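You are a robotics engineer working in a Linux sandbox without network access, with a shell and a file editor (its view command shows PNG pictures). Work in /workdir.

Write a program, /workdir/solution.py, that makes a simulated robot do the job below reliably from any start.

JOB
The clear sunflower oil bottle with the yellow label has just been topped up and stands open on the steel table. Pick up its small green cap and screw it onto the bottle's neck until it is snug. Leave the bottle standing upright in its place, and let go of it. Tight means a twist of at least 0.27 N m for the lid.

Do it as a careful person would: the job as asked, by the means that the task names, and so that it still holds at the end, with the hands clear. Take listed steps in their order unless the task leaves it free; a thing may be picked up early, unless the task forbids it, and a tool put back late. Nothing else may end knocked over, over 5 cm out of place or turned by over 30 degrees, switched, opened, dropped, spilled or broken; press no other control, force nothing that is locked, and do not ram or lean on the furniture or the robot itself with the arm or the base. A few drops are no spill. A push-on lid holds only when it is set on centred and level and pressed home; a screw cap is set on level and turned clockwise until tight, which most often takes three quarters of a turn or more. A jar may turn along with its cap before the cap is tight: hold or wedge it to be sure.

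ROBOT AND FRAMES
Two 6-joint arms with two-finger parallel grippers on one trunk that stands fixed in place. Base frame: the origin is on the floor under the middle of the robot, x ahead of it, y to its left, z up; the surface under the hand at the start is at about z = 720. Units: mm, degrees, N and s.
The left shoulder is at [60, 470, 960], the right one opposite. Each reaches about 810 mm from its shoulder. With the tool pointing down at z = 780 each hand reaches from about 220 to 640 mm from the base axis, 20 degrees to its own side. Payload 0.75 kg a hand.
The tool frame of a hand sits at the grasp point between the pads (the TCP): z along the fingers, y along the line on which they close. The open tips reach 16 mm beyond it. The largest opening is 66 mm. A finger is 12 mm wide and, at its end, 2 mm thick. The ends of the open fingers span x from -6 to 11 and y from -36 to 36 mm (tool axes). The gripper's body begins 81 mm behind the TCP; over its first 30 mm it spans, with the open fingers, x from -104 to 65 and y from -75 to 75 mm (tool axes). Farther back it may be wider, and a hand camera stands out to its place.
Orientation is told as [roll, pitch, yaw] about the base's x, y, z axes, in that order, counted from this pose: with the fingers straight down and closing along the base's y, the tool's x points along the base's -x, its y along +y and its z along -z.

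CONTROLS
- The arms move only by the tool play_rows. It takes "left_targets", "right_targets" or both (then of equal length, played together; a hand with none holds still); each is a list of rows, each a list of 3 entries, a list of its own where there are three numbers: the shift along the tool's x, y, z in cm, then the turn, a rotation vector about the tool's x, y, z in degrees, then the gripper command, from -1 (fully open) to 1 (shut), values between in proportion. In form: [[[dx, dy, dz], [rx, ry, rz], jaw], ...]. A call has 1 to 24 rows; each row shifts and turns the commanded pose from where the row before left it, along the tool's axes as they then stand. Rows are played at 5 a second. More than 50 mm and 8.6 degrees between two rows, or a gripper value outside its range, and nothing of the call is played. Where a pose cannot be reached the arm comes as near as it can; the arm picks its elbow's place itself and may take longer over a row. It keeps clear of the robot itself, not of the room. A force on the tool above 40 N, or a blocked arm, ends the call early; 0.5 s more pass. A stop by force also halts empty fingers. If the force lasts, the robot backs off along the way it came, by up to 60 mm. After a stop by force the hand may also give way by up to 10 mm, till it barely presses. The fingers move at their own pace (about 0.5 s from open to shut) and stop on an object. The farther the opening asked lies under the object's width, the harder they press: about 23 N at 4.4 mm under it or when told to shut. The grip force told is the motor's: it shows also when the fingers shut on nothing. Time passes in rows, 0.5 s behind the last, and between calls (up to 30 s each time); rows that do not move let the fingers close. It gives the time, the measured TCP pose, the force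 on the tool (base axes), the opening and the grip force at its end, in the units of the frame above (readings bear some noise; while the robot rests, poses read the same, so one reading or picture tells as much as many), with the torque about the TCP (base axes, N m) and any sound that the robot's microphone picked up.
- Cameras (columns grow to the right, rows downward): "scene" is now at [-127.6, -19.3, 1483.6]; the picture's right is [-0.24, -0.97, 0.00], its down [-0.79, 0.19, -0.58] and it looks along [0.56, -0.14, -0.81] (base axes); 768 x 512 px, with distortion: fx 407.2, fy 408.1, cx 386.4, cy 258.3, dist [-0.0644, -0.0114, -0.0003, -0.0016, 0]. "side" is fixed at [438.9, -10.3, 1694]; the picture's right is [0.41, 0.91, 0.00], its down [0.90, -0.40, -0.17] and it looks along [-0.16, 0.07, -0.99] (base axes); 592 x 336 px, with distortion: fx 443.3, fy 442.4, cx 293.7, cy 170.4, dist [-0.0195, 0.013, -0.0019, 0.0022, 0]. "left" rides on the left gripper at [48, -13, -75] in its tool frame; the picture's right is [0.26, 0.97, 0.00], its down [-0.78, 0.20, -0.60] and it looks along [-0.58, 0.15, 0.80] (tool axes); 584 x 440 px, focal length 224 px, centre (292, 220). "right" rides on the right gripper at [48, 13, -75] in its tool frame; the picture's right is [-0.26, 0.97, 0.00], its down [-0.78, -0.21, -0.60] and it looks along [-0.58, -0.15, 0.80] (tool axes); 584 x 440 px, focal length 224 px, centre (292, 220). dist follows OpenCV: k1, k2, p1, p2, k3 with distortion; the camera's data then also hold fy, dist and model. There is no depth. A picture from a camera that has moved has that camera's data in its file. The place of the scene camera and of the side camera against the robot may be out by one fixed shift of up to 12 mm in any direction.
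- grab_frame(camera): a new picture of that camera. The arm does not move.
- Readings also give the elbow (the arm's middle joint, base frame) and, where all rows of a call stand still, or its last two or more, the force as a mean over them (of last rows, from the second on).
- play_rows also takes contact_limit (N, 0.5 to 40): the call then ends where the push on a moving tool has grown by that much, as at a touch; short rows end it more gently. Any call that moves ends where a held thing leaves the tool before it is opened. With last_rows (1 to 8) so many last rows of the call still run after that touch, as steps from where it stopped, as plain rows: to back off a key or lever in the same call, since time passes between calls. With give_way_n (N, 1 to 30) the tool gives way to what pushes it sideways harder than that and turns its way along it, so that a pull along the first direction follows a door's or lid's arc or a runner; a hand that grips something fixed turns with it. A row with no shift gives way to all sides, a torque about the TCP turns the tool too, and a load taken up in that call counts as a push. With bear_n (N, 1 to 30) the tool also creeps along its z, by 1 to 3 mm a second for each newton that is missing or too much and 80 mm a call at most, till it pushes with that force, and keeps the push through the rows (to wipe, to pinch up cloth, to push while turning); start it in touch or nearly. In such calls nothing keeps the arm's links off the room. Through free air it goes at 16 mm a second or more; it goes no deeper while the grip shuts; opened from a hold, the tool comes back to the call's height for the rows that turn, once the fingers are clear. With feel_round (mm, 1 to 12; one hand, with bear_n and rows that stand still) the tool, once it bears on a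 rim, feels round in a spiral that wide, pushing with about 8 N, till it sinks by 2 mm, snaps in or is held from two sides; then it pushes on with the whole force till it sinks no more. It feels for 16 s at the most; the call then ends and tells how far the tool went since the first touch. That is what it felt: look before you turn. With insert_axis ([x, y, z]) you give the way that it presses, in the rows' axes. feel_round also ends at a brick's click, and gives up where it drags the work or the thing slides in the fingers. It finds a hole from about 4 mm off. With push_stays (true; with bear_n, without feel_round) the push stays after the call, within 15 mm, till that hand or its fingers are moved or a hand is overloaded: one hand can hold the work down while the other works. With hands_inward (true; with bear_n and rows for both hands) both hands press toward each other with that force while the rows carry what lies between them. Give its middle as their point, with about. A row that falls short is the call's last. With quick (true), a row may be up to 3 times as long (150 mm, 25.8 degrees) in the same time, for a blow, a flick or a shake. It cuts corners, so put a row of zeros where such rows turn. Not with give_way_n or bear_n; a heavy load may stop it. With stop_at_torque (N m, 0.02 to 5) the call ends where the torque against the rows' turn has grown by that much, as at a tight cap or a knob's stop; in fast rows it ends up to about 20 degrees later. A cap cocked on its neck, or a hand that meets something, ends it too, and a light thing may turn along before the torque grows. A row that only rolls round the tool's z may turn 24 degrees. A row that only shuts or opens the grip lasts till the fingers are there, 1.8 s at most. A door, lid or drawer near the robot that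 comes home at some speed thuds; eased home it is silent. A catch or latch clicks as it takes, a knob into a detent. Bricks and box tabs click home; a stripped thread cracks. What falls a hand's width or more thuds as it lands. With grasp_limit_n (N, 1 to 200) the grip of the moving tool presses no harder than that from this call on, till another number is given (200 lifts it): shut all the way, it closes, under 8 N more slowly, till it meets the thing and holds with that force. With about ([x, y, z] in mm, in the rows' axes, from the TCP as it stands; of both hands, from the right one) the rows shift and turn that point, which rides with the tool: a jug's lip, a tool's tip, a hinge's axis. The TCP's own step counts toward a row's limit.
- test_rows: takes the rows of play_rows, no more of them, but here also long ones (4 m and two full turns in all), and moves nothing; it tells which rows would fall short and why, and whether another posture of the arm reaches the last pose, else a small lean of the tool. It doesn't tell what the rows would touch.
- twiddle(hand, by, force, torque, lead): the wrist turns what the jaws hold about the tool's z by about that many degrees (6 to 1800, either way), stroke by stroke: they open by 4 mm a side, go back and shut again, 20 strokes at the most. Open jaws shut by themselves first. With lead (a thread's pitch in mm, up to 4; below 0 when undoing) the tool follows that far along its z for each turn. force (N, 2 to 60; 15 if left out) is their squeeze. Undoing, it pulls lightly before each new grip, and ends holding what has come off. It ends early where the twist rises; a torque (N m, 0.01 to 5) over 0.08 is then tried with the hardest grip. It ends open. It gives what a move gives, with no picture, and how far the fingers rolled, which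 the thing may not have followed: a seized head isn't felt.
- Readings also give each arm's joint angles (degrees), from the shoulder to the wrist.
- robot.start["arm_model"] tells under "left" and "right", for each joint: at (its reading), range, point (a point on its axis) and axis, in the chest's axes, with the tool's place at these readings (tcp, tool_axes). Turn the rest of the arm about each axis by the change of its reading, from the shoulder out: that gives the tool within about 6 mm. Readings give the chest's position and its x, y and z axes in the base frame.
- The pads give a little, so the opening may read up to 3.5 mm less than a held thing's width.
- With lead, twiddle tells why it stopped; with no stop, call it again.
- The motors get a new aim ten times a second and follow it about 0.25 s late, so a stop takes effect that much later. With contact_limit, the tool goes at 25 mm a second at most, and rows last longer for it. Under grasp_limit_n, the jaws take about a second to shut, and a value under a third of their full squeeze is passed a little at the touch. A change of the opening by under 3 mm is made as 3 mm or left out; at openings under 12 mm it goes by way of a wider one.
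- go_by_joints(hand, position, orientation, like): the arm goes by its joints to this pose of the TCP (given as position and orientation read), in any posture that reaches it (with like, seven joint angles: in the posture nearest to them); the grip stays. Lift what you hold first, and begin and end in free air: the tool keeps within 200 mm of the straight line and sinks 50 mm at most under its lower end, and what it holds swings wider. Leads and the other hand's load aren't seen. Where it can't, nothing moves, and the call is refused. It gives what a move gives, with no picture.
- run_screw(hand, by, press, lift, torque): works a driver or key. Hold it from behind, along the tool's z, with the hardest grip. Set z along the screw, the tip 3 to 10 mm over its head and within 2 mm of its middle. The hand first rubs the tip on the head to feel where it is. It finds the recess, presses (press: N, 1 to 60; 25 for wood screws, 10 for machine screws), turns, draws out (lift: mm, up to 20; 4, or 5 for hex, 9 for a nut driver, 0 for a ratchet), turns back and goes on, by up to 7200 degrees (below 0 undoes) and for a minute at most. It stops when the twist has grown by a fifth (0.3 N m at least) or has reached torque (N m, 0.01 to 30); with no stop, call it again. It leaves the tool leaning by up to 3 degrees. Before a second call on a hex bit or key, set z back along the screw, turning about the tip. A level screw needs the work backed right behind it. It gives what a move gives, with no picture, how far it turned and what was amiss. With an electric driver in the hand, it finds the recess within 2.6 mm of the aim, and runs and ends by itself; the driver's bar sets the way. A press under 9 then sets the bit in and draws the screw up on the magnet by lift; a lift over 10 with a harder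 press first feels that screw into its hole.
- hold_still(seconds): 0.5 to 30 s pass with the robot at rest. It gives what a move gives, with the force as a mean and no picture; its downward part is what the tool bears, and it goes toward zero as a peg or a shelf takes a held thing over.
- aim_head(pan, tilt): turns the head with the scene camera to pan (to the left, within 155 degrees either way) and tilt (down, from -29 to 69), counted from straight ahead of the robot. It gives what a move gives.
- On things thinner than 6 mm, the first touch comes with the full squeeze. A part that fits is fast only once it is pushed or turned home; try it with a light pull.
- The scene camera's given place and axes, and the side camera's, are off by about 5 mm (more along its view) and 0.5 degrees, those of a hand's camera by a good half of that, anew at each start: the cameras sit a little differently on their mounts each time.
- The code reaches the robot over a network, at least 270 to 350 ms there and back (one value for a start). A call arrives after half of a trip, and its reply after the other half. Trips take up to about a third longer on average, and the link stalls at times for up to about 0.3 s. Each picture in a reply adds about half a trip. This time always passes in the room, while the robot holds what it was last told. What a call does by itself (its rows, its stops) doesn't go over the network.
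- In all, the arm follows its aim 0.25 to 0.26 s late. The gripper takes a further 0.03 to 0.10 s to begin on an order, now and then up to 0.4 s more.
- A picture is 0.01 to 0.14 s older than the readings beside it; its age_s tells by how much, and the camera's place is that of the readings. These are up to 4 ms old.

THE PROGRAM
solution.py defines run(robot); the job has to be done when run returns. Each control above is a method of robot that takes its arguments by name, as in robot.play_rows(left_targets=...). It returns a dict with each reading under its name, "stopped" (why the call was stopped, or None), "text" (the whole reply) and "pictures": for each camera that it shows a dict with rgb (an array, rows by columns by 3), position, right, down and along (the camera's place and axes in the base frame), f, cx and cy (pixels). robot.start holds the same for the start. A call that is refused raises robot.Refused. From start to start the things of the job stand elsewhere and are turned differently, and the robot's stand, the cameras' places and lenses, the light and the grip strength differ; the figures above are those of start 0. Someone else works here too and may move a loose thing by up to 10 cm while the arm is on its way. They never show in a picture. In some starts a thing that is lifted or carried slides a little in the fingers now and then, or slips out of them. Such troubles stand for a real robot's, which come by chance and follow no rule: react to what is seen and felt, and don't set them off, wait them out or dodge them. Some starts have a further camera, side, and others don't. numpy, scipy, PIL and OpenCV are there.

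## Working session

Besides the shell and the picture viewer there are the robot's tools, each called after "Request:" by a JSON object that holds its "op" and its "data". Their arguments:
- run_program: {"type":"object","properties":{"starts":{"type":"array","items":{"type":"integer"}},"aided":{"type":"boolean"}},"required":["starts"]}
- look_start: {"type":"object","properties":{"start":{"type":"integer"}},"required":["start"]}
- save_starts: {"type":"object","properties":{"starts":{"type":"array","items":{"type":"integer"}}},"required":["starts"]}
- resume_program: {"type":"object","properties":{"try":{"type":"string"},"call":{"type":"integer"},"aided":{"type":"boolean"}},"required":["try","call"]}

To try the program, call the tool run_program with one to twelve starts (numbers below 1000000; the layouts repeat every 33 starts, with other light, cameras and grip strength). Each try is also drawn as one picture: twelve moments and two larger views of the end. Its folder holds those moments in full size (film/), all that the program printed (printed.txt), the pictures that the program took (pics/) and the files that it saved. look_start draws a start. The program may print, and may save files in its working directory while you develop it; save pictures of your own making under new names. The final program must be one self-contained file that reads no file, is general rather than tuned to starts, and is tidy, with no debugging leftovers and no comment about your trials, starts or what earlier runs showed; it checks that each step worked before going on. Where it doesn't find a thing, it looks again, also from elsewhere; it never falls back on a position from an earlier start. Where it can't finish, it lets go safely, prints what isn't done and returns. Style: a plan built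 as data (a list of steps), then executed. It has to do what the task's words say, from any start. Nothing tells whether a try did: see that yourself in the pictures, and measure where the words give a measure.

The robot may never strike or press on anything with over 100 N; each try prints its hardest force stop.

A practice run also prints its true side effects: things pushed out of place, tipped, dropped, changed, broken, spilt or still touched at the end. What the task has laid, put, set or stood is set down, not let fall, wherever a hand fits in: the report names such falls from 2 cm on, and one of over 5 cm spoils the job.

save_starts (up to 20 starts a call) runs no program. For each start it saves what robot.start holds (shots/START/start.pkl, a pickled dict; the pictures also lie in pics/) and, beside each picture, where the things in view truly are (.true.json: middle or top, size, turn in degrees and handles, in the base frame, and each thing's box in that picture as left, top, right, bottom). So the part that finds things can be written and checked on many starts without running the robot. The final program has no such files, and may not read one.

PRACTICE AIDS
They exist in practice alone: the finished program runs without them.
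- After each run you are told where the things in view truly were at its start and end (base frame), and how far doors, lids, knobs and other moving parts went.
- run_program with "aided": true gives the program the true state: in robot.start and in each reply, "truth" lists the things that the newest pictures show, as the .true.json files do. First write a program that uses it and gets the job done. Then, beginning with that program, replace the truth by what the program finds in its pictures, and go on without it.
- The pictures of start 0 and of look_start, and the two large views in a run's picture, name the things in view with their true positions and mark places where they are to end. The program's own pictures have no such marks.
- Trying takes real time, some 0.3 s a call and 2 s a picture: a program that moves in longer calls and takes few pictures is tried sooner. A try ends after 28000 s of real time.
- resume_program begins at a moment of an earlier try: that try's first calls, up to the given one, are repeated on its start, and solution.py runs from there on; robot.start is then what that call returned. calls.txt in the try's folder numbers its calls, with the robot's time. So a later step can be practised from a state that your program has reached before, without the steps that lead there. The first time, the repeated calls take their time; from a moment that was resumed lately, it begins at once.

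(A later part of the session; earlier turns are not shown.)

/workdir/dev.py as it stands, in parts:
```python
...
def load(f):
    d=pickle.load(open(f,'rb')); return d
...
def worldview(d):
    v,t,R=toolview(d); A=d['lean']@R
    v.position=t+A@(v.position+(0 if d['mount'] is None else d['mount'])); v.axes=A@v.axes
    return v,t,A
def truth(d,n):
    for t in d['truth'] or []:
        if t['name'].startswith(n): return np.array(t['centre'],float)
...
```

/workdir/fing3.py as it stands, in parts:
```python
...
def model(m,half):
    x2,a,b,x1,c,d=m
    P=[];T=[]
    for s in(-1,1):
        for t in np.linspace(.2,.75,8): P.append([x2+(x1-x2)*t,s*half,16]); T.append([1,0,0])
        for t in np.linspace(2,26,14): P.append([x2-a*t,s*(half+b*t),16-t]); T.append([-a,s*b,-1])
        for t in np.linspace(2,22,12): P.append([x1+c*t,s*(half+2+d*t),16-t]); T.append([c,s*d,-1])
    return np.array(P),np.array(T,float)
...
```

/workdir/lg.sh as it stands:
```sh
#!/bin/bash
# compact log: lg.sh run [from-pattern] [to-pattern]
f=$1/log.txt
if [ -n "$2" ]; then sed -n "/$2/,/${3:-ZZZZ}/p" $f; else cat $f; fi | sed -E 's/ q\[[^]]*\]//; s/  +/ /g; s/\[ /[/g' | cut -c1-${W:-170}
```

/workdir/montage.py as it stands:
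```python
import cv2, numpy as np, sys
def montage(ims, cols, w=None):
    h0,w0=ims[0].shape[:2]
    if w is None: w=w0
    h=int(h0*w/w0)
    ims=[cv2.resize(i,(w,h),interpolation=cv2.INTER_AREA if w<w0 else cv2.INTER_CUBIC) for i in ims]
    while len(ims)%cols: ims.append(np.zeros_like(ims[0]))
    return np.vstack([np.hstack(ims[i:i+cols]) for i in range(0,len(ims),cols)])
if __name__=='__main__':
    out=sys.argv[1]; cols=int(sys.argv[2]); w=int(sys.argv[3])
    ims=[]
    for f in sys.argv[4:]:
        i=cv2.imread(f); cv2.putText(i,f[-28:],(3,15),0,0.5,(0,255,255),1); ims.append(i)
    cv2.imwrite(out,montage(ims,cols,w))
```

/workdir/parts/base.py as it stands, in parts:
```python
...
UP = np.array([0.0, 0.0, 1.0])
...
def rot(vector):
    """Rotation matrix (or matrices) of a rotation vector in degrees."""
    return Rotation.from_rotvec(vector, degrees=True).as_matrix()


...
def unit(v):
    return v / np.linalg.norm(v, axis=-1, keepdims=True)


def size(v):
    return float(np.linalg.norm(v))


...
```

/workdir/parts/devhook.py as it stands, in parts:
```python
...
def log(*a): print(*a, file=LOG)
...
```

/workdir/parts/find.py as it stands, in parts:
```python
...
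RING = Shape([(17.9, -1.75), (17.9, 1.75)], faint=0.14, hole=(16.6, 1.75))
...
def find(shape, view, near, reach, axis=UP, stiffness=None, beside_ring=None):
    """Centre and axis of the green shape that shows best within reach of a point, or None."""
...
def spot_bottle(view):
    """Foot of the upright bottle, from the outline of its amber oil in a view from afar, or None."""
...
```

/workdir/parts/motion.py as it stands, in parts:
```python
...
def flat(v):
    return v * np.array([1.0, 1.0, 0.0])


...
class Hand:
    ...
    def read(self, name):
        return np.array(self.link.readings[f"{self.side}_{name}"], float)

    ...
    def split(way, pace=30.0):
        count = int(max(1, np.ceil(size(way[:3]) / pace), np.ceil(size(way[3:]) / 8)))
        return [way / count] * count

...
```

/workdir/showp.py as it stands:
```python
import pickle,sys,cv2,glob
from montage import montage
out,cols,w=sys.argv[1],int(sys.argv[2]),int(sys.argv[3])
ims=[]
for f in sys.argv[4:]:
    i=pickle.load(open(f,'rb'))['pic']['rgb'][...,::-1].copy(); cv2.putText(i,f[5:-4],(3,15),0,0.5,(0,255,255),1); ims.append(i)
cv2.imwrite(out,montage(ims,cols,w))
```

```bash
cd /workdir && W=200 ./lg.sh runs/016_start0 | head -90; ls runs | tail -20; cat dev.py | head -80
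```

```text
== clear_the_view
 #1 t1.7 pr left=5 l p[311.7 339. 1114.7] F[11.2 -6.7 8.5] T[0.26 0.35 0. ] gap 65.9/0.0 
 #2 t4.0 pr right=7 r p[312. -337.2 1116.4] F[13. 6.7 7.7] T[0.14 -0.38 -0.02] gap 65.9/0.0 
== find_bottle
 #3 t5.5 aim_head pan=0 tilt=52 
 #4 s01_scene_find_bottle.pkl [('lid', [410.0, 130.0, 729.0], -90.0, 0), ('sun', [448.0, 41.0, 856.0], 6.0, 0)]
== reach_for_bottle
 #5 t10.1 go_by_joints hand=right r p[364.3 -6.2 1104.9] F[2.5 1.7 5.7] T[-0.19 0.13 0.38] gap 65.9/0.1 
 #6 s02_right_reach_for_bottle.pkl [('lid', [410.0, 130.0, 729.0], -90.0, 0), ('sun', [448.0, 41.0, 856.0], 6.0, 0)]
 #7 t12.1 pr right=1 r p[374.8 -13.2 1099.6] F[4. 12.7 0.5] T[0.14 -0.14 -0.34] gap 65.9/0.1 
 #8 s03_right_reach_for_bottle.pkl [('lid', [410.0, 130.0, 729.0], -90.0, 0), ('sun', [448.0, 41.0, 856.0], 6.0, 0)]
 #9 t14.5 pr right=3 r p[377.9 -18.2 1045.3] F[1.7 3.3 7.2] T[-0.14 0.32 0.16] gap 65.9/0.1 
 #10 s04_right_reach_for_bottle.pkl [('lid', [410.0, 130.0, 729.0], -90.0, 0), ('sun', [448.0, 41.0, 856.0], 6.0, 0)]
 #11 t16.9 pr right=2 r p[375.3 -21.3 989.6] F[3.3 3.5 6.2] T[-0.18 0.38 0.1 ] gap 65.9/0.0 
== grip_neck
 #12 t18.5 pr right=3 r p[374.7 -21.1 988.3] F[2.5 1.7 6. ] T[-0.18 0.34 0.1 ] gap 65.9/0.0 
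 #13 s05_right_grip_neck.pkl [('lid', [410.0, 130.0, 729.0], -90.0, 0), ('sun', [448.0, 41.0, 856.0], 6.0, 0)]
 #14 t22.7 pr right=12 r p[408.3 4.4 967.8] F[3.8 3.1 7.1] T[-0.23 0.27 0.25] gap 65.9/0.1 
 #15 s06_right_grip_neck.pkl [('lid', [410.0, 130.0, 729.0], -90.0, 0), ('sun', [448.0, 41.0, 856.0], 6.0, 0)]
 #16 t27.1 pr right=13 r p[446.3 31. 964.2] F[1.6 2.1 6.3] T[-0.11 -0.01 0.09] gap 65.9/0.1 
 #17 s07_right_grip_neck.pkl [('lid', [410.0, 130.0, 729.0], -90.0, 0), ('sun', [448.0, 41.0, 856.0], 6.0, 0)]
 #18 t31.3 pr right=12 r p[446.8 30.6 964.9] F[3.1 3.9 4.4] T[-0.04 -0.01 0.1 ] gap 65.9/0.0 
 #19 s08_right_grip_neck.pkl [('lid', [410.0, 130.0, 729.0], -90.0, 0), ('sun', [448.0, 41.0, 856.0], 6.0, 0)]
 #20 t33.9 pr right=3 r p[445.8 30.4 964.2] F[2.7 5.2 5.3] T[-0.19 0.42 0.18] gap 33.3/23.4 
== find_cap
 #21 t35.4 pr left=3 l p[310.9 342.1 1115.7] F[3.3 -2.5 0.7] T[0.02 0.02 0.04] gap 65.9/0.1 
 #22 t36.6 pr left=1 l p[309.4 340. 1117.5] F[-2.3 2.1 -9.2] T[-0.28 -0.38 -0.02] gap 65.9/0.0 
 #23 t38.0 aim_head pan=0 tilt=52 
 #24 s09_scene_find_cap.pkl [('lid', [410.0, 130.0, 729.0], -90.0, 0), ('sun', [448.0, 41.0, 857.0], 6.0, 0)]
== make_room
 #25 t39.7 pr left=1 l p[309.8 339.9 1121.1] F[-4.1 3.2 -8.8] T[-0.25 -0.32 -0.01] gap 65.9/0.0 
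 #26 t41.6 pr right=5 r p[444.5 30. 965.3] F[0.6 2.3 -14.2] T[0.39 -0.25 -0.14] gap 33.0/22.6 
 #27 s10_right_make_room.pkl [('lid', [410.0, 130.0, 729.0], -90.0, 0), ('sun', [447.0, 40.0, 857.0], 6.0, 0)]
 #28 t44.0 pr right=4 r p[444.8 32.9 972.8] F[3.6 9.8 -25.8] T[0.04 0.2 -0.06] gap 33.0/22.6 
 #29 s11_right_make_room.pkl [('lid', [410.0, 130.0, 729.0], -90.0, 0), ('sun', [450.0, 42.0, 864.0], 7.0, 2)]
 #30 t46.5 pr right=4 r p[448.3 37.9 987.5] F[9.6 16.4 -33.5] T[-0.19 0.18 0.23] gap 33.0/22.5 
 #31 s12_right_make_room.pkl [('lid', [410.0, 130.0, 729.0], -90.0, 0), ('sun', [455.0, 50.0, 879.0], 7.0, 2)]
 #32 t48.5 pr right=2 r p[448.6 38.3 989.3] F[1.5 3. -1.7] T[0.07 -0.33 -0.12] gap 33.0/22.5 stopped in row 2 (right hand): the force on the tool passed its limit at 40 N (the readings are from after 
 TEXT stops so far: 1, the hardest at 40 N | stopped in row 2 (right hand): the force on the tool passed its limit at 40 N (the readings are from after the stop); the commanded pose is now the measure
SETBACK stopped in row 2 (right hand): the force on the tool passed its limit at 40 N (the readings are from after the stop); the commanded pose is now the measured one
== make_room
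 #33 t49.6 pr left=1 l p[310.6 339.6 1122.4] F[3.2 -3.3 7.5] T[0.27 0.35 0.05] gap 65.9/0.0 
 TEXT stops so far: 1, the hardest at 40 N
 #34 t51.7 pr right=6 r p[448.5 38.3 969.4] F[1.5 3.1 0.8] T[-0.26 0.5 0.19] gap 33.0/23.4 
 TEXT stops so far: 1, the hardest at 40 N
 #35 t53.9 pr right=17 contact_limit=7 r p[448.4 38.3 965.7] F[-0.1 1.7 -1.8] T[0.29 -0.33 -0.15] gap 33.0/22.4 stopped in row 6 (right hand): the force on the tool changed by as much as was asked; th
 TEXT stops so far: 1, the hardest at 40 N | stopped in row 6 (right hand): the force on the tool changed by as much as was asked; the commanded pose now lies on the row's line, as far along as the to
 #36 t55.5 pr right=3 r p[448.5 38.7 962.5] F[0.3 2.6 -3.4] T[0.16 -0.34 -0.1 ] gap 65.9/0.2 
 TEXT stops so far: 1, the hardest at 40 N
 #37 s13_right_make_room.pkl [('lid', [410.0, 130.0, 729.0], -90.0, 0), ('sun', [457.0, 52.0, 856.0], 7.0, 0)]
 #38 t59.8 pr right=12 r p[458.4 41.5 981.7] F[3.6 4.5 4.9] T[-0.2 0.21 0.26] gap 65.9/0.0 
 TEXT stops so far: 1, the hardest at 40 N
 #39 t62.9 pr right=11 r p[454.8 42.4 966.1] F[4.2 3.6 5.5] T[-0.24 0.19 0.22] gap 65.9/0.1 
 TEXT stops so far: 1, the hardest at 40 N
 #40 s14_right_make_room.pkl [('lid', [410.0, 130.0, 729.0], -90.0, 0), ('sun', [457.0, 52.0, 856.0], 7.0, 0)]
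 #41 t65.8 pr right=3 r p[454.9 41.6 964.6] F[0.1 -2.1 5.6] T[-0.02 0.25 0.26] gap 33.0/23.2 
 TEXT stops so far: 1, the hardest at 40 N
 #42 t67.7 pr right=5 r p[452.8 41.5 965.5] F[2.4 4.2 -13.7] T[0.35 -0.26 -0.17] gap 33.0/23.0 
 TEXT stops so far: 1, the hardest at 40 N
 #43 s15_right_make_room.pkl [('lid', [410.0, 130.0, 729.0], -90.0, 0), ('sun', [456.0, 52.0, 857.0], 6.0, 0)]
 #44 t70.3 pr right=5 r p[452.4 44.3 969.6] F[5.7 12. -26.1] T[-0.11 0.32 0.03] gap 33.0/23.4 
 TEXT stops so far: 1, the hardest at 40 N
 #45 s16_right_make_room.pkl [('lid', [410.0, 130.0, 729.0], -90.0, 0), ('sun', [458.0, 53.0, 861.0], 7.0, 2)]
 #46 t72.7 pr right=4 r p[454.9 47. 977.5] F[1.3 3.1 -2. ] T[0.09 -0.35 -0.18] gap 33.0/23.4 stopped in row 4 (right hand): the force on the tool passed its limit at 40 N (the readings are from after 
 TEXT stops so far: 2, the hardest at 40 N | stopped in row 4 (right hand): the force on the tool passed its limit at 40 N (the readings are from after the stop); the commanded pose is now the measure
SETBACK stopped in row 4 (right hand): the force on the tool passed its limit at 40 N (the readings are from after the stop); the commanded pose is now the measured one
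== make_room
 #47 t73.8 pr left=1 l p[310.8 340. 1121.5] F[6.7 -2.2 7.5] T[0.14 0.21 0.03] gap 65.9/0.1 
 TEXT stops so far: 2, the hardest at 40 N
 #48 t75.8 pr right=6 r p[454.7 46.7 965.6] F[0. -0.1 5.5] T[-0.22 0.48 0.19] gap 33.0/23.1 
 TEXT stops so far: 2, the hardest at 40 N
 #49 t77.5 pr right=17 contact_limit=7 r p[454.8 46.9 965.5] F[0.6 1.2 -1.7] T[0.34 -0.37 -0.18] gap 33.0/23.6 stopped in row 4 (right hand): the force on the tool changed by as much as was asked; the
 TEXT stops so far: 2, the hardest at 40 N | stopped in row 4 (right hand): the force on the tool changed by as much as was asked; the commanded pose now lies on the row's line, as far along as the to
 #50 t79.1 pr right=3 r p[455.1 46.4 962.5] F[0. 0.3 -2. ] T[0.12 -0.25 -0.12] gap 65.9/0.0 
 TEXT stops so far: 2, the hardest at 40 N
 #51 s17_right_make_room.pkl [('lid', [410.0, 130.0, 729.0], -90.0, 0), ('sun', [462.0, 58.0, 856.0], 7.0, 0)]
 #52 t83.4 pr right=12 r p[461.6 49.3 980.5] F[2.3 2.7 6.6] T[-0.24 0.35 0.18] gap 65.9/0.0 
 TEXT stops so far: 2, the hardest at 40 N
 #53 t86.5 pr right=11 r p[458.7 47.5 965.9] F[2.9 4.5 4.5] T[-0.04 -0.1 0.03] gap 65.9/0.0 
 TEXT stops so far: 2, the hardest at 40 N
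 #54 s18_right_make_room.pkl [('lid', [410.0, 130.0, 729.0], -90.0, 0), ('sun', [462.0, 58.0, 856.0], 7.0, 0)]
 #55 t89.3 pr right=3 r p[458.3 47.1 964.5] F[0.7 -1.7 4.9] T[-0.16 0.32 0.25] gap 33.0/22.9 
 TEXT stops so far: 2, the hardest at 40 N
 #56 t91.3 pr right=5 r p[456.9 46.8 965.6] F[2.6 5.8 -13.4] T[0.27 -0.24 -0.16] gap 33.0/22.8 
 TEXT stops so far: 2, the hardest at 40 N
 #57 s19_right_make_room.pkl [('lid', [410.0, 130.0, 729.0], -90.0, 0), ('sun', [461.0, 58.0, 857.0], 7.0, 0)]
 #58 t93.6 pr right=4 r p[458.3 49.1 971.4] F[4.4 8.1 -26.2] T[0.07 -0.11 -0.04] gap 33.0/23.3 
 TEXT stops so far: 2, the hardest at 40 N
 #59 s20_right_make_room.pkl [('lid', [410.0, 130.0, 729.0], -90.0, 0), ('sun', [464.0, 59.0, 863.0], 7.0, 1)]
 #60 t96.4 pr right=4 r p[459.7 54.8 984.6] F[0.5 2.4 -0.2] T[0.08 -0.33 -0.17] gap 33.0/22.9 stopped in row 4 (right hand): the arm was blocked; the commanded pose is now the measured one 
014_start4
014_start6
014_start7
014_start8
014_start9
015_start15
015_start17
015_start18
015_start19
015_start21
015_start22
015_start24
015_start25
015_start26
015_start28
015_start29
015_start31
016_start0
016_start3
016_start5
import pickle,glob,sys,time
exec(''.join(open('/workdir/parts/%s.py'%p).read() for p in ('base','vision1','find','motion')))
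from montage import montage
np.set_printoptions(precision=1,suppress=True,linewidth=170)
def R_of(rpy): return Rotation.from_euler('xyz',rpy,degrees=True).as_matrix()@FINGERS_DOWN
def load(f):
    d=pickle.load(open(f,'rb')); return d
def toolview(d):
    h=d['cam']; r=d['read']; p=d['pic']; R=R_of(r[h+'_orientation']); t=np.array(r[h+'_position'])
    return View(p,R.T@(p['position']-t),R.T@np.array([p['right'],p['down'],p['along']]).T),t,R
def zoom(view,pts,extra=(),pad=15,W=450):
    lo=np.maximum(pts.min(0)-pad,0).astype(int); n=int((pts.max(0)+pad-lo).max()); k=W/n
    M=np.array([[k,0,-k*(lo[0]-.5)-.5],[0,k,-k*(lo[1]-.5)-.5]])
    im=cv2.warpAffine((255*np.clip(view.rgb/255,0,1)**.7).astype(np.uint8)[...,::-1].copy(),M,(W,W),flags=cv2.INTER_CUBIC)
    for P,c in [(pts,(0,255,255))]+list(extra):
        for q in P: cv2.circle(im,tuple(((q-lo)*k).astype(int).tolist()),1,c,-1)
    return im
def worldview(d):
    v,t,R=toolview(d); A=d['lean']@R
    v.position=t+A@(v.position+(0 if d['mount'] is None else d['mount'])); v.axes=A@v.axes
    return v,t,A
def truth(d,n):
    for t in d['truth'] or []:
        if t['name'].startswith(n): return np.array(t['centre'],float)
def hull(v,shape,c,a): return cv2.convexHull(v.project(circles(c,a,shape.profile)).astype(np.float32))[:,0]
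```

```bash
cd /workdir && cat > jt.py <<'EOF'
import re,sys,pickle
exec(open('dev.py').read())
np.set_printoptions(precision=1,suppress=True,linewidth=170)
def parse(run,side):
    out=[]
    for l in open(run+'/log.txt'):
        m=re.search(r'#(\d+) .*? %s p\[(.*?)\] F\[(.*?)\] T\[(.*?)\] gap (\S+)/(\S+) q\[(.*?)\]'%side[0],l)
        if m: out.append((int(m[1]),*[np.array(m[i].split(),float) for i in (2,3,4,7)],float(m[5])))
    return out
def jac(model,chest,q,p):
    ang=q-np.array(model['at']); turn=np.eye(3); shift=np.array(chest); cols=[]
    for i in [0,1,3,4,5,6]:
        a=turn@unit(np.array(model['axis'][i])); pt=turn@np.array(model['point'][i])+shift
        cols.append(np.r_[np.cross(a,p-pt)/1000,a]); s=rot(a*ang[i]); turn,shift=s@turn,s@(shift-pt)+pt
    return np.array(cols).T
if __name__=='__main__':
    run,side,a,b=sys.argv[1],sys.argv[2],int(sys.argv[3]),int(sys.argv[4])
    st=int(re.search(r'start(\d+)',run)[1])
    S=pickle.load(open('shots/%d/start.pkl'%(st%33),'rb'))
    for n,p,F,T,q,g in parse(run,side):
        if a<=n<=b:
            J=jac(S['arm_model'][side],S['chest position'],q,p)
            print(n,p,'F',F,'q',q[[0,1,3,4,5,6]],'tau',np.array2string(J.T@np.r_[F,T],precision=2),g)
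EOF
python jt.py runs/016_start0 right 1 60; ls runs | grep start5; python - <<'EOF'
import pickle,numpy as np
S=pickle.load(open('/workdir/shots/0/start.pkl','rb'))
m=S['arm_model']['right']
for k,v in m.items(): print(k,np.round(np.array(v),2).tolist())
EOF
```

```text
2 [ 312.  -337.2 1116.4] F [13.   6.7  7.7] q [ 27.5 -13.1  93.4   0.5 100.   27.5] tau [-0.06 -0.31 -4.85 -0.06 -3.32  0.01] 65.9
5 [ 364.3   -6.2 1104.9] F [2.5 1.7 5.7] q [ 68.6  10.4 107.   56.8 -43.2 131.8] tau [-0.26 -2.51 -2.57 -0.71 -0.33 -0.09] 65.9
7 [ 374.8  -13.2 1099.6] F [ 4.  12.7  0.5] q [ 67.1  10.5 107.4  56.7 -42.2 137.4] tau [ 1.83  1.4  -2.31 -0.75  0.78  0.05] 65.9
9 [ 377.9  -18.2 1045.3] F [1.7 3.3 7.2] q [ 66.2  16.1 112.8  45.3 -49.8 153.4] tau [ 0.44 -3.33 -3.32 -0.75 -0.62  0.06] 65.9
11 [375.3 -21.3 989.6] F [3.3 3.5 6.2] q [ 66.6  22.9 115.5  41.7 -56.6 159.7] tau [-0.28 -2.88 -2.96 -0.52 -0.59  0.05] 65.9
12 [374.7 -21.1 988.3] F [2.5 1.7 6. ] q [ 66.6  23.  115.6  41.5 -56.8 159.8] tau [-0.49 -2.85 -2.46 -0.36 -0.68  0.04] 65.9
14 [408.3   4.4 967.8] F [3.8 3.1 7.1] q [ 64.1  30.9 106.2  40.2 -54.9 159.2] tau [-0.47 -3.75 -3.3  -0.69 -0.79 -0.05] 65.9
16 [446.3  31.  964.2] F [1.6 2.1 6.3] q [ 61.2  36.8  95.1  39.7 -49.4 157.3] tau [ 0.1  -3.83 -2.94 -0.69 -0.93 -0.1 ] 65.9
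18 [446.8  30.6 964.9] F [3.1 3.9 4.4] q [ 61.2  36.7  95.1  40.1 -49.4 157. ] tau [ 0.06 -2.69 -2.7  -0.63 -0.55 -0.04] 65.9
20 [445.8  30.4 964.2] F [2.7 5.2 5.3] q [ 61.3  36.7  95.2  40.  -49.6 157.3] tau [ 0.84 -2.91 -2.91 -0.7  -0.16  0.06] 33.3
26 [444.5  30.  965.3] F [  0.6   2.3 -14.2] q [ 61.4  35.   95.3  43.9 -45.3 152.7] tau [0.44 8.4  4.77 0.92 2.13 0.2 ] 33.0
28 [444.8  32.9 972.8] F [  3.6   9.8 -25.8] q [ 61.3  34.5  94.8  43.3 -44.8 151.8] tau [ 1.9  16.34  8.49  1.32  5.05  0.13] 33.0
30 [448.3  37.9 987.5] F [  9.6  16.4 -33.5] q [ 61.2  34.4  93.   43.  -44.7 151.9] tau [ 1.72 21.95 10.56  1.41  6.83 -0.08] 33.0
32 [448.6  38.3 989.3] F [ 1.5  3.  -1.7] q [ 61.3  34.3  92.8  43.3 -44.7 151.9] tau [ 0.28  0.95 -0.14 -0.21  0.13 -0.12] 33.0
34 [448.5  38.3 969.4] F [1.5 3.1 0.8] q [ 61.3  36.4  93.1  42.  -46.  154.2] tau [ 0.63 -0.01 -0.53 -0.17  0.62  0.04] 33.0
35 [448.4  38.3 965.7] F [-0.1  1.7 -1.8] q [ 61.2  37.4  93.1  40.4 -47.8 155.9] tau [ 0.56  0.73  0.03 -0.08  0.01  0.07] 33.0
36 [448.5  38.7 962.5] F [ 0.3  2.6 -3.4] q [ 61.2  37.4  93.2  40.9 -47.  155. ] tau [ 0.76  1.85  0.58 -0.12  0.41 -0.05] 65.9
38 [458.4  41.5 981.7] F [3.6 4.5 4.9] q [ 60.5  37.4  90.8  40.  -47.3 155.6] tau [ 0.21 -2.74 -2.77 -0.69 -0.25 -0.05] 65.9
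39 [454.8  42.4 966.1] F [4.2 3.6 5.5] q [ 60.8  38.5  91.2  40.3 -47.4 156.1] tau [-0.51 -3.18 -2.93 -0.6  -0.51 -0.1 ] 65.9
41 [454.9  41.6 964.6] F [ 0.1 -2.1  5.6] q [ 60.9  38.5  91.3  40.6 -47.4 156.1] tau [-0.62 -3.45 -1.79 -0.19 -0.83  0.11] 33.0
42 [452.8  41.5 965.5] F [  2.4   4.2 -13.7] q [ 61.2  37.   91.3  44.8 -43.7 151.2] tau [0.25 8.33 4.22 0.83 2.06 0.18] 33.0
44 [452.4  44.3 969.6] F [  5.7  12.  -26.1] q [ 61.1  36.8  90.9  43.9 -43.4 150.2] tau [ 1.81 17.08  8.43  1.27  5.3   0.08] 33.0
46 [454.9  47.  977.5] F [ 1.3  3.1 -2. ] q [ 61.1  36.8  89.7  44.6 -43.2 150.2] tau [ 0.37  1.1  -0.04 -0.18  0.14 -0.1 ] 33.0
48 [454.7  46.7 965.6] F [ 0.  -0.1  5.5] q [ 61.1  38.2  90.   43.2 -44.6 152.3] tau [ 0.15 -3.11 -1.82 -0.27 -0.39  0.06] 33.0
49 [454.8  46.9 965.5] F [ 0.6  1.2 -1.7] q [ 61.1  38.5  90.   42.5 -45.3 152.9] tau [-0.02  0.62 -0.04  0.03 -0.16  0.09] 33.0
50 [455.1  46.4 962.5] F [ 0.   0.3 -2. ] q [ 61.1  38.5  90.   43.4 -44.5 151.7] tau [-0.    1.06  0.54  0.07  0.07 -0.03] 65.9
52 [461.6  49.3 980.5] F [2.3 2.7 6.6] q [ 60.5  38.7  88.4  40.4 -46.3 155. ] tau [ 0.07 -3.83 -2.98 -0.58 -0.55 -0.01] 65.9
53 [458.7  47.5 965.9] F [2.9 4.5 4.5] q [ 60.7  39.5  89.4  40.8 -46.8 155.2] tau [ 0.32 -2.89 -2.86 -0.71 -0.58 -0.09] 65.9
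55 [458.3  47.1 964.5] F [ 0.7 -1.7  4.9] q [ 60.8  39.5  89.5  40.8 -46.8 155.3] tau [-0.79 -2.87 -1.49 -0.14 -0.59  0.03] 33.0
56 [456.9  46.8 965.6] F [  2.6   5.8 -13.4] q [ 61.   38.   89.4  44.9 -43.1 150.7] tau [0.8  8.32 3.95 0.64 2.18 0.11] 33.0
58 [458.3  49.1 971.4] F [  4.4   8.1 -26.2] q [ 61.   37.8  88.5  45.6 -42.5 148.7] tau [ 0.9  16.94  9.04  1.48  4.58  0.01] 33.0
60 [459.7  54.8 984.6] F [ 0.5  2.4 -0.2] q [ 61.   37.7  87.   44.7 -42.5 149.7] tau [ 0.53 -0.04 -0.56 -0.29 -0.13 -0.11] 33.0
005_start5
006_start5
007_start5
008_start5
009_start5
010_start5
011_start5
012_start5
013_start5
016_start5
at [61.91, 31.24, 0.0, 36.77, 0.02, 112.81, 61.77]
range [[-175.0, 175.0], [-104.0, 70.0], [0.0, 0.0], [2.0, 178.0], [-175.0, 175.0], [-105.0, 126.0], [-175.0, 175.0]]
point [[60.0, -470.0, -48.0], [60.0, -470.0, 0.0], [60.0, -470.0, 0.0], [157.2, -287.8, 225.6], [244.6, -124.2, 300.5], [288.2, -42.4, 338.0], [287.5, -43.7, 233.2]]
axis [[0.0, 0.0, 1.0], [-0.88, 0.47, 0.0], [0.0, 0.0, 0.0], [-0.88, 0.47, 0.0], [0.44, 0.82, 0.37], [-0.88, 0.47, 0.0], [-0.01, -0.01, -1.0]]Traceback (most recent call last):
    return bound(*args, **kwds)
numpy._core._exceptions._UFuncOutputCastingError: Cannot cast ufunc 'multiply' output from dtype('float64') to dtype('bool') with casting rule 'same_kind'

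During handling of the above exception, another exception occurred:

Traceback (most recent call last):
  File "<stdin>", line 4, in <module>
numpy._core._exceptions._UFuncOutputCastingError: Cannot cast ufunc 'multiply' output from dtype('float64') to dtype('bool') with casting rule 'same_kind'
```

```bash
cd /workdir && for r in 006 007 008; do echo $r; python jt.py runs/${r}_start5 right 1 60 2>&1 | cut -c1-170 | head -30; done; cat shots/0/*.true.json 2>/dev/null | head -c 1500; ls shots/0 shots/0/pics
```

```text
006
Traceback (most recent call last):
  File "/workdir/jt.py", line 20, in <module>
    for n,p,F,T,q,g in parse(run,side):
                       ~~~~~^^^^^^^^^^
  File "/workdir/jt.py", line 6, in parse
    for l in open(run+'/log.txt'):
             ~~~~^^^^^^^^^^^^^^^^
FileNotFoundError: [Errno 2] No such file or directory: 'runs/006_start5/log.txt'
007
2 [ 333.8 -327.1 1105.5] F [13.1  7.4  5.3] q [27.5 -8.6 91.   0.2 98.4 27.3] tau [ 0.15  0.16 -4.36 -0.01 -3.38  0.  ] 66.0
3 [ 265.1 -179.7 1084.1] F [ 6.2 12.6 -1.6] q [ 80.7 -20.6 146.2  65.5 -58.7 131.2] tau [ 1.18  2.37 -1.61 -0.86  1.79 -0.08] 66.0
4 [ 263.2 -184.2  992.7] F [0.  1.8 8. ] q [ 80.9  -0.6 154.4  54.  -74.3 160.4] tau [ 0.39 -2.19 -2.27 -0.7  -0.98  0.  ] 66.0
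6 [ 303.6 -150.7  950.7] F [1.5 1.1 8.2] q [ 72.7  12.6 146.   46.4 -71.9 162.9] tau [-0.17 -2.81 -2.21 -0.39 -1.17 -0.  ] 66.0
7 [ 303.2 -150.   953.6] F [2.4 1.7 7.8] q [ 72.6  11.7 146.2  46.  -71.2 162.7] tau [-0.36 -2.64 -2.37 -0.33 -1.08  0.01] 66.0
8 [ 302.5 -150.2  954.9] F [2.  1.5 7. ] q [ 72.6  11.3 146.2  46.1 -70.9 162.3] tau [-0.24 -2.56 -2.31 -0.43 -1.21  0.  ] 66.0
9 [ 302.8 -149.8  955.2] F [1.6 2.1 8.2] q [ 72.7  11.  146.1  46.5 -70.4 162. ] tau [ 0.03 -2.84 -2.6  -0.57 -1.2  -0.03] 66.0
10 [ 303.3 -149.6  953. ] F [2.1 2.7 7.9] q [ 72.5  11.9 146.1  45.8 -71.2 162.7] tau [ 0.01 -2.67 -2.62 -0.55 -1.    0.01] 66.0
12 [ 346.4 -128.9  953. ] F [1.9 2.1 8.1] q [ 64.9  15.1 138.9  39.  -65.7 162.5] tau [-0.05 -3.15 -2.79 -0.45 -1.1   0.01] 66.0
13 [ 346.  -127.4  953. ] F [0.9 0.7 5. ] q [ 65.3  15.5 138.5  39.7 -66.3 162.4] tau [-0.17 -2.25 -1.84 -0.24 -1.05  0.05] 66.0
14 [ 345.7 -129.4  950.6] F [1.8 1.6 8. ] q [ 65.1  15.4 139.   39.4 -66.1 162.5] tau [-0.15 -3.1  -2.61 -0.38 -1.1   0.02] 66.0
15 [ 346.9 -128.7  952.6] F [2.6 1.8 6.7] q [ 65.   15.3 138.6  39.6 -65.8 162.4] tau [-0.4  -2.71 -2.54 -0.29 -1.05  0.04] 66.0
16 [ 345.1 -127.8  952.8] F [2.8 1.5 7. ] q [ 65.2  15.3 138.8  39.2 -66.1 162.5] tau [-0.4  -2.85 -2.59 -0.4  -1.12  0.01] 66.0
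18 [ 346.2 -130.6  951.9] F [0.8 3.5 5.9] q [ 64.8  15.  139.2  39.1 -65.8 162.4] tau [ 0.55 -2.65 -2.82 -0.59 -1.12  0.1 ] 66.0
19 [ 346.3 -130.1  968.6] F [2.7 1.8 6.4] q [ 65.   11.5 138.8  40.7 -62.8 159.6] tau [-0.31 -2.48 -2.51 -0.38 -0.89  0.04] 66.0
20 [ 347.5 -129.1  968.8] F [2.5 2.1 7.6] q [ 64.8  11.7 138.5  40.4 -62.7 159.3] tau [-0.26 -3.03 -2.96 -0.44 -1.16  0.04] 66.0
21 [ 346.3 -131.   970.6] F [1.7 2.4 7.1] q [ 64.8  11.2 139.1  40.1 -62.9 159.5] tau [ 0.09 -2.8  -2.79 -0.51 -1.03  0.04] 66.0
22 [ 345.9 -130.9  969.5] F [2.2 2.  8.3] q [ 65.   11.2 139.   40.6 -62.7 159.5] tau [-0.12 -3.17 -2.98 -0.5  -1.11  0.02] 66.0
23 [ 345.6 -130.8  970. ] F [1.7 2.3 7.3] q [ 65.   11.2 139.1  40.5 -62.9 159.7] tau [ 0.1  -2.76 -2.7  -0.49 -0.91  0.04] 66.0
24 [ 344.7 -130.3  968. ] F [-1.4  2.1  3.6] q [ 65.1  11.6 139.2  40.2 -63.2 159.7] tau [ 0.93 -1.53 -1.48 -0.44 -0.49  0.12] 29.8
25 [ 344.7 -130.3  968. ] F [-0.5  0.8  4.4] q [ 65.   11.6 139.2  40.1 -63.2 159.8] tau [ 0.35 -1.74 -1.37 -0.24 -0.55  0.13] 29.8
27 [ 344.7 -130.5  967.8] F [0.6 0.1 4. ] q [ 65.   11.6 139.2  40.  -63.3 159.7] tau [-0.11 -1.65 -1.27 -0.22 -0.67  0.01] 65.8
28 [ 347.5 -129.1  965.1] F [2.5 2.5 7.5] q [ 65.   12.5 138.5  40.7 -63.5 160.3] tau [-0.09 -2.87 -2.88 -0.51 -0.98  0.01] 65.8
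29 [ 347.1 -128.9  961. ] F [2.6 2.6 8. ] q [ 64.9  13.4 138.7  39.8 -64.2 160.8] tau [-0.1  -3.11 -3.05 -0.5  -1.06  0.06] 65.8
30 [ 346.6 -131.8  963.1] F [1.5 2.1 6.4] q [ 64.7  12.8 139.2  39.7 -64.5 160.9] tau [ 0.04 -2.66 -2.57 -0.42 -1.06  0.07] 65.8
31 [ 347.1 -130.4  959.9] F [1.3 2.5 5. ] q [ 64.6  13.4 139.1  39.3 -64.4 161.1] tau [ 0.14 -2.15 -2.29 -0.4  -0.93  0.02] 65.8
32 [ 345.3 -130.   963.9] F [2.1 1.5 8.1] q [ 65.2  12.5 138.9  40.5 -63.8 160.2] tau [-0.31 -3.12 -2.75 -0.34 -1.11  0.05] 65.8
33 [ 344.2 -129.8  961.5] F [1.3 0.2 4. ] q [ 65.2  12.7 139.1  40.1 -63.7 160.5] tau [-0.17 -1.45 -1.16 -0.21 -0.38  0.06] 30.8
34 [ 344.2 -129.9  961.5] F [0.8 1.  4.3] q [ 65.2  12.7 139.2  40.1 -63.7 160.5] tau [ 0.15 -1.59 -1.4  -0.31 -0.41  0.07] 30.8
36 [ 344.3 -130.2  961.3] F [ 0.3 -1.7  5.4] q [ 65.2  12.7 139.2  40.2 -63.8 160.3] tau [-0.51 -2.21 -1.14 -0.05 -0.97 -0.  ] 65.7
008
1 [ 333.6 -329.4 1106.1] F [12.7  6.8  6.9] q [27.1 -8.7 90.9  0.2 98.6 27. ] tau [ 0.03 -0.01 -4.32 -0.04 -2.85  0.05] 66.0
shots/0:
pics
start.pkl

shots/0/pics:
000_left.json
000_left.png
000_left.true.json
000_right.json
000_right.png
000_right.true.json
000_scene.json
000_scene.png
000_scene.true.json
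000_side.json
000_side.png
000_side.true.json
```

```bash
cd /workdir && for r in 008 009 010 011 012 013; do echo $r $(wc -l < runs/${r}_start5/log.txt); python jt.py runs/${r}_start5 right 1 160 2>&1 | cut -c1-170 | awk '$NF<40' | head -22; done; cat shots/0/pics/000_scene.true.json | head -c 2500
```

```text
008 50
009 102
10 [ 343.5 -129.1  958.9] F [ 0.3 -0.2  7.3] q [ 65.3  13.6 139.2  39.6 -64.8 161.6] tau [-0.01 -2.83 -1.88 -0.33 -0.98  0.05] 30.8
33 [ 343.  -131.2  959.3] F [  0.3   0.6 -17.8] q [ 65.4  11.5 139.2  41.9 -61.  158.5] tau [-0.    7.03  4.73  0.98  2.89  0.28] 30.8
34 [ 343.3 -132.1  974.5] F [  2.4   2.9 -17.5] q [ 65.5   9.5 139.2  42.1 -61.  156.8] tau [ 0.21  7.88  4.94  0.8   3.83 -0.01] 30.8
35 [ 342.6 -131.   982.5] F [  2.    5.1 -16.9] q [ 65.5   8.5 139.1  41.7 -61.1 157.6] tau [ 0.9   7.7   4.38  0.51  3.84 -0.  ] 30.8
37 [338.  -99.2 996. ] F [ -5.6 -12.6  -1. ] q [ 67.2   9.9 134.6  40.5 -60.1 157.7] tau [-1.77 -0.29  3.53  1.52 -0.69  0.07] 30.8
38 [328.2 -61.7 980.6] F [ -5.2 -13.1  -1.2] q [ 69.5  14.4 129.5  40.2 -57.1 156.9] tau [-1.7   0.06  3.79  1.47 -0.54  0.06] 30.8
39 [324.  -23.7 979.2] F [ -5.  -13.6  -1. ] q [ 71.1  18.3 123.   40.2 -54.5 155.5] tau [-1.65 -0.07  3.64  1.38 -0.66  0.09] 30.8
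40 [316.7  10.6 979.7] F [ -3.8 -15.   -2. ] q [ 72.6  21.4 117.1  40.1 -51.8 153.6] tau [-2.29  0.47  4.12  1.54 -0.61  0.07] 30.8
41 [310.5  44.5 977.3] F [ -5.4 -14.7  -1.2] q [ 74.   25.4 110.6  40.8 -49.8 152.4] tau [-1.23  0.19  3.81  1.23 -0.6   0.04] 30.8
43 [310.3  46.2 963.1] F [-1.5 -6.9  0.7] q [ 74.1  27.5 110.5  39.6 -51.1 154.3] tau [-0.86  0.01  1.83  0.69  0.14  0.08] 30.8
44 [309.9  47.7 959.7] F [ 0.5  0.3 -2.7] q [ 74.1  28.8 110.4  37.8 -53.5 156. ] tau [-0.26  1.08  0.45  0.1  -0.02  0.02] 30.8
55 [311.9  57.9 952. ] F [ 0.9 -2.2  7.7] q [ 74.4  31.  107.5  39.4 -52.7 153.5] tau [-0.85 -3.99 -1.98 -0.14 -1.02  0.02] 31.9
010 20
011 45
012 28
013 99
{"time_s": 0.0, "things": [{"name": "lid", "centre": [410.0, 130.0, 729.0], "size": [37.0, 37.0, 18.0], "yaw": -90.0, "tilt": 0, "foot_top_z": [720.0, 738.0], "box": [252, 272, 270, 289]}, {"name": "sunflower oil bottle", "centre": [448.0, 41.0, 856.0], "size": [80.0, 80.0, 273.0], "yaw": 6.0, "tilt": 0, "foot_top_z": [720.0, 993.0], "box": [261, 165, 317, 276]}]}
```

```bash
cd /workdir && cat > t_high.py <<'EOF'
exec(open('dev.py').read())
import os
for f in sorted(glob.glob('runs/016_*/s0[2-5]_right_*.pkl'))+sorted(glob.glob('runs/01[45]_*/s*_right_*.pkl')):
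    d=load(f); v,t,A=worldview(d); b=truth(d,'sun')
    if b is None: continue
    t0=time.time(); foot=spot_bottle(v); t1=time.time()
    r=find(RING,v,flat(b)+965*UP,150)
    print(f[5:],'h %.0f dist %.0f'%(t[2]-965,size(flat(b-t))),'foot',None if foot is None else (foot-b)[:2],'ring',r and (r[0]-flat(b)),'%.2f'%find.score,'%.2f'%(t1-t0))
EOF
python t_high.py | cut -c1-170 | head -120
```

```text
016_start0/s02_right_reach_for_bottle.pkl h 140 dist 96 foot [-12.4  23.8] ring [-11.6  -1.9 982.2] 2.01 0.05
016_start0/s03_right_reach_for_bottle.pkl h 135 dist 91 foot [10.4 -3.8] ring [  7.6  -5.4 971. ] 1.71 0.04
016_start0/s04_right_reach_for_bottle.pkl h 80 dist 92 foot [ 9.7 -5. ] ring [  0.5 -12.1 979.9] 1.95 0.03
016_start0/s05_right_grip_neck.pkl h 23 dist 96 foot [11. -5.] ring [  4.2  -8.4 976.7] 1.74 0.04
016_start3/s02_right_reach_for_bottle.pkl h 140 dist 101 foot [-1. -3.] ring None 1.00 0.04
016_start3/s03_right_reach_for_bottle.pkl h 140 dist 101 foot [ 6. -4.] ring None 1.00 0.04
016_start3/s05_right_reach_for_bottle.pkl h 136 dist 105 foot [ 6. -4.] ring None 1.00 0.04
016_start5/s02_right_reach_for_bottle.pkl h 135 dist 95 foot [-4.  8.] ring None 1.00 0.06
016_start5/s03_right_reach_for_bottle.pkl h 135 dist 95 foot [ 2. 20.] ring None 1.00 0.06
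016_start5/s05_right_reach_for_bottle.pkl h 137 dist 99 foot [ 0. 21.] ring [-18.    2.2 996.1] 1.09 0.06
```

```bash
cd /workdir && ls runs/014_start4 runs/015_start15; python showp.py viz/a.png 3 584 runs/016_start0/s0[2-5]_right*.pkl runs/016_start3/s02_right*.pkl runs/016_start5/s02_right*.pkl
```

```text
runs/014_start4:
calls.txt
film
film.png
log.txt
pics
printed.txt
s01_scene_.pkl
solution.py

runs/015_start15:
calls.txt
film
film.png
log.txt
pics
printed.txt
s01_scene_.pkl
solution.py
```

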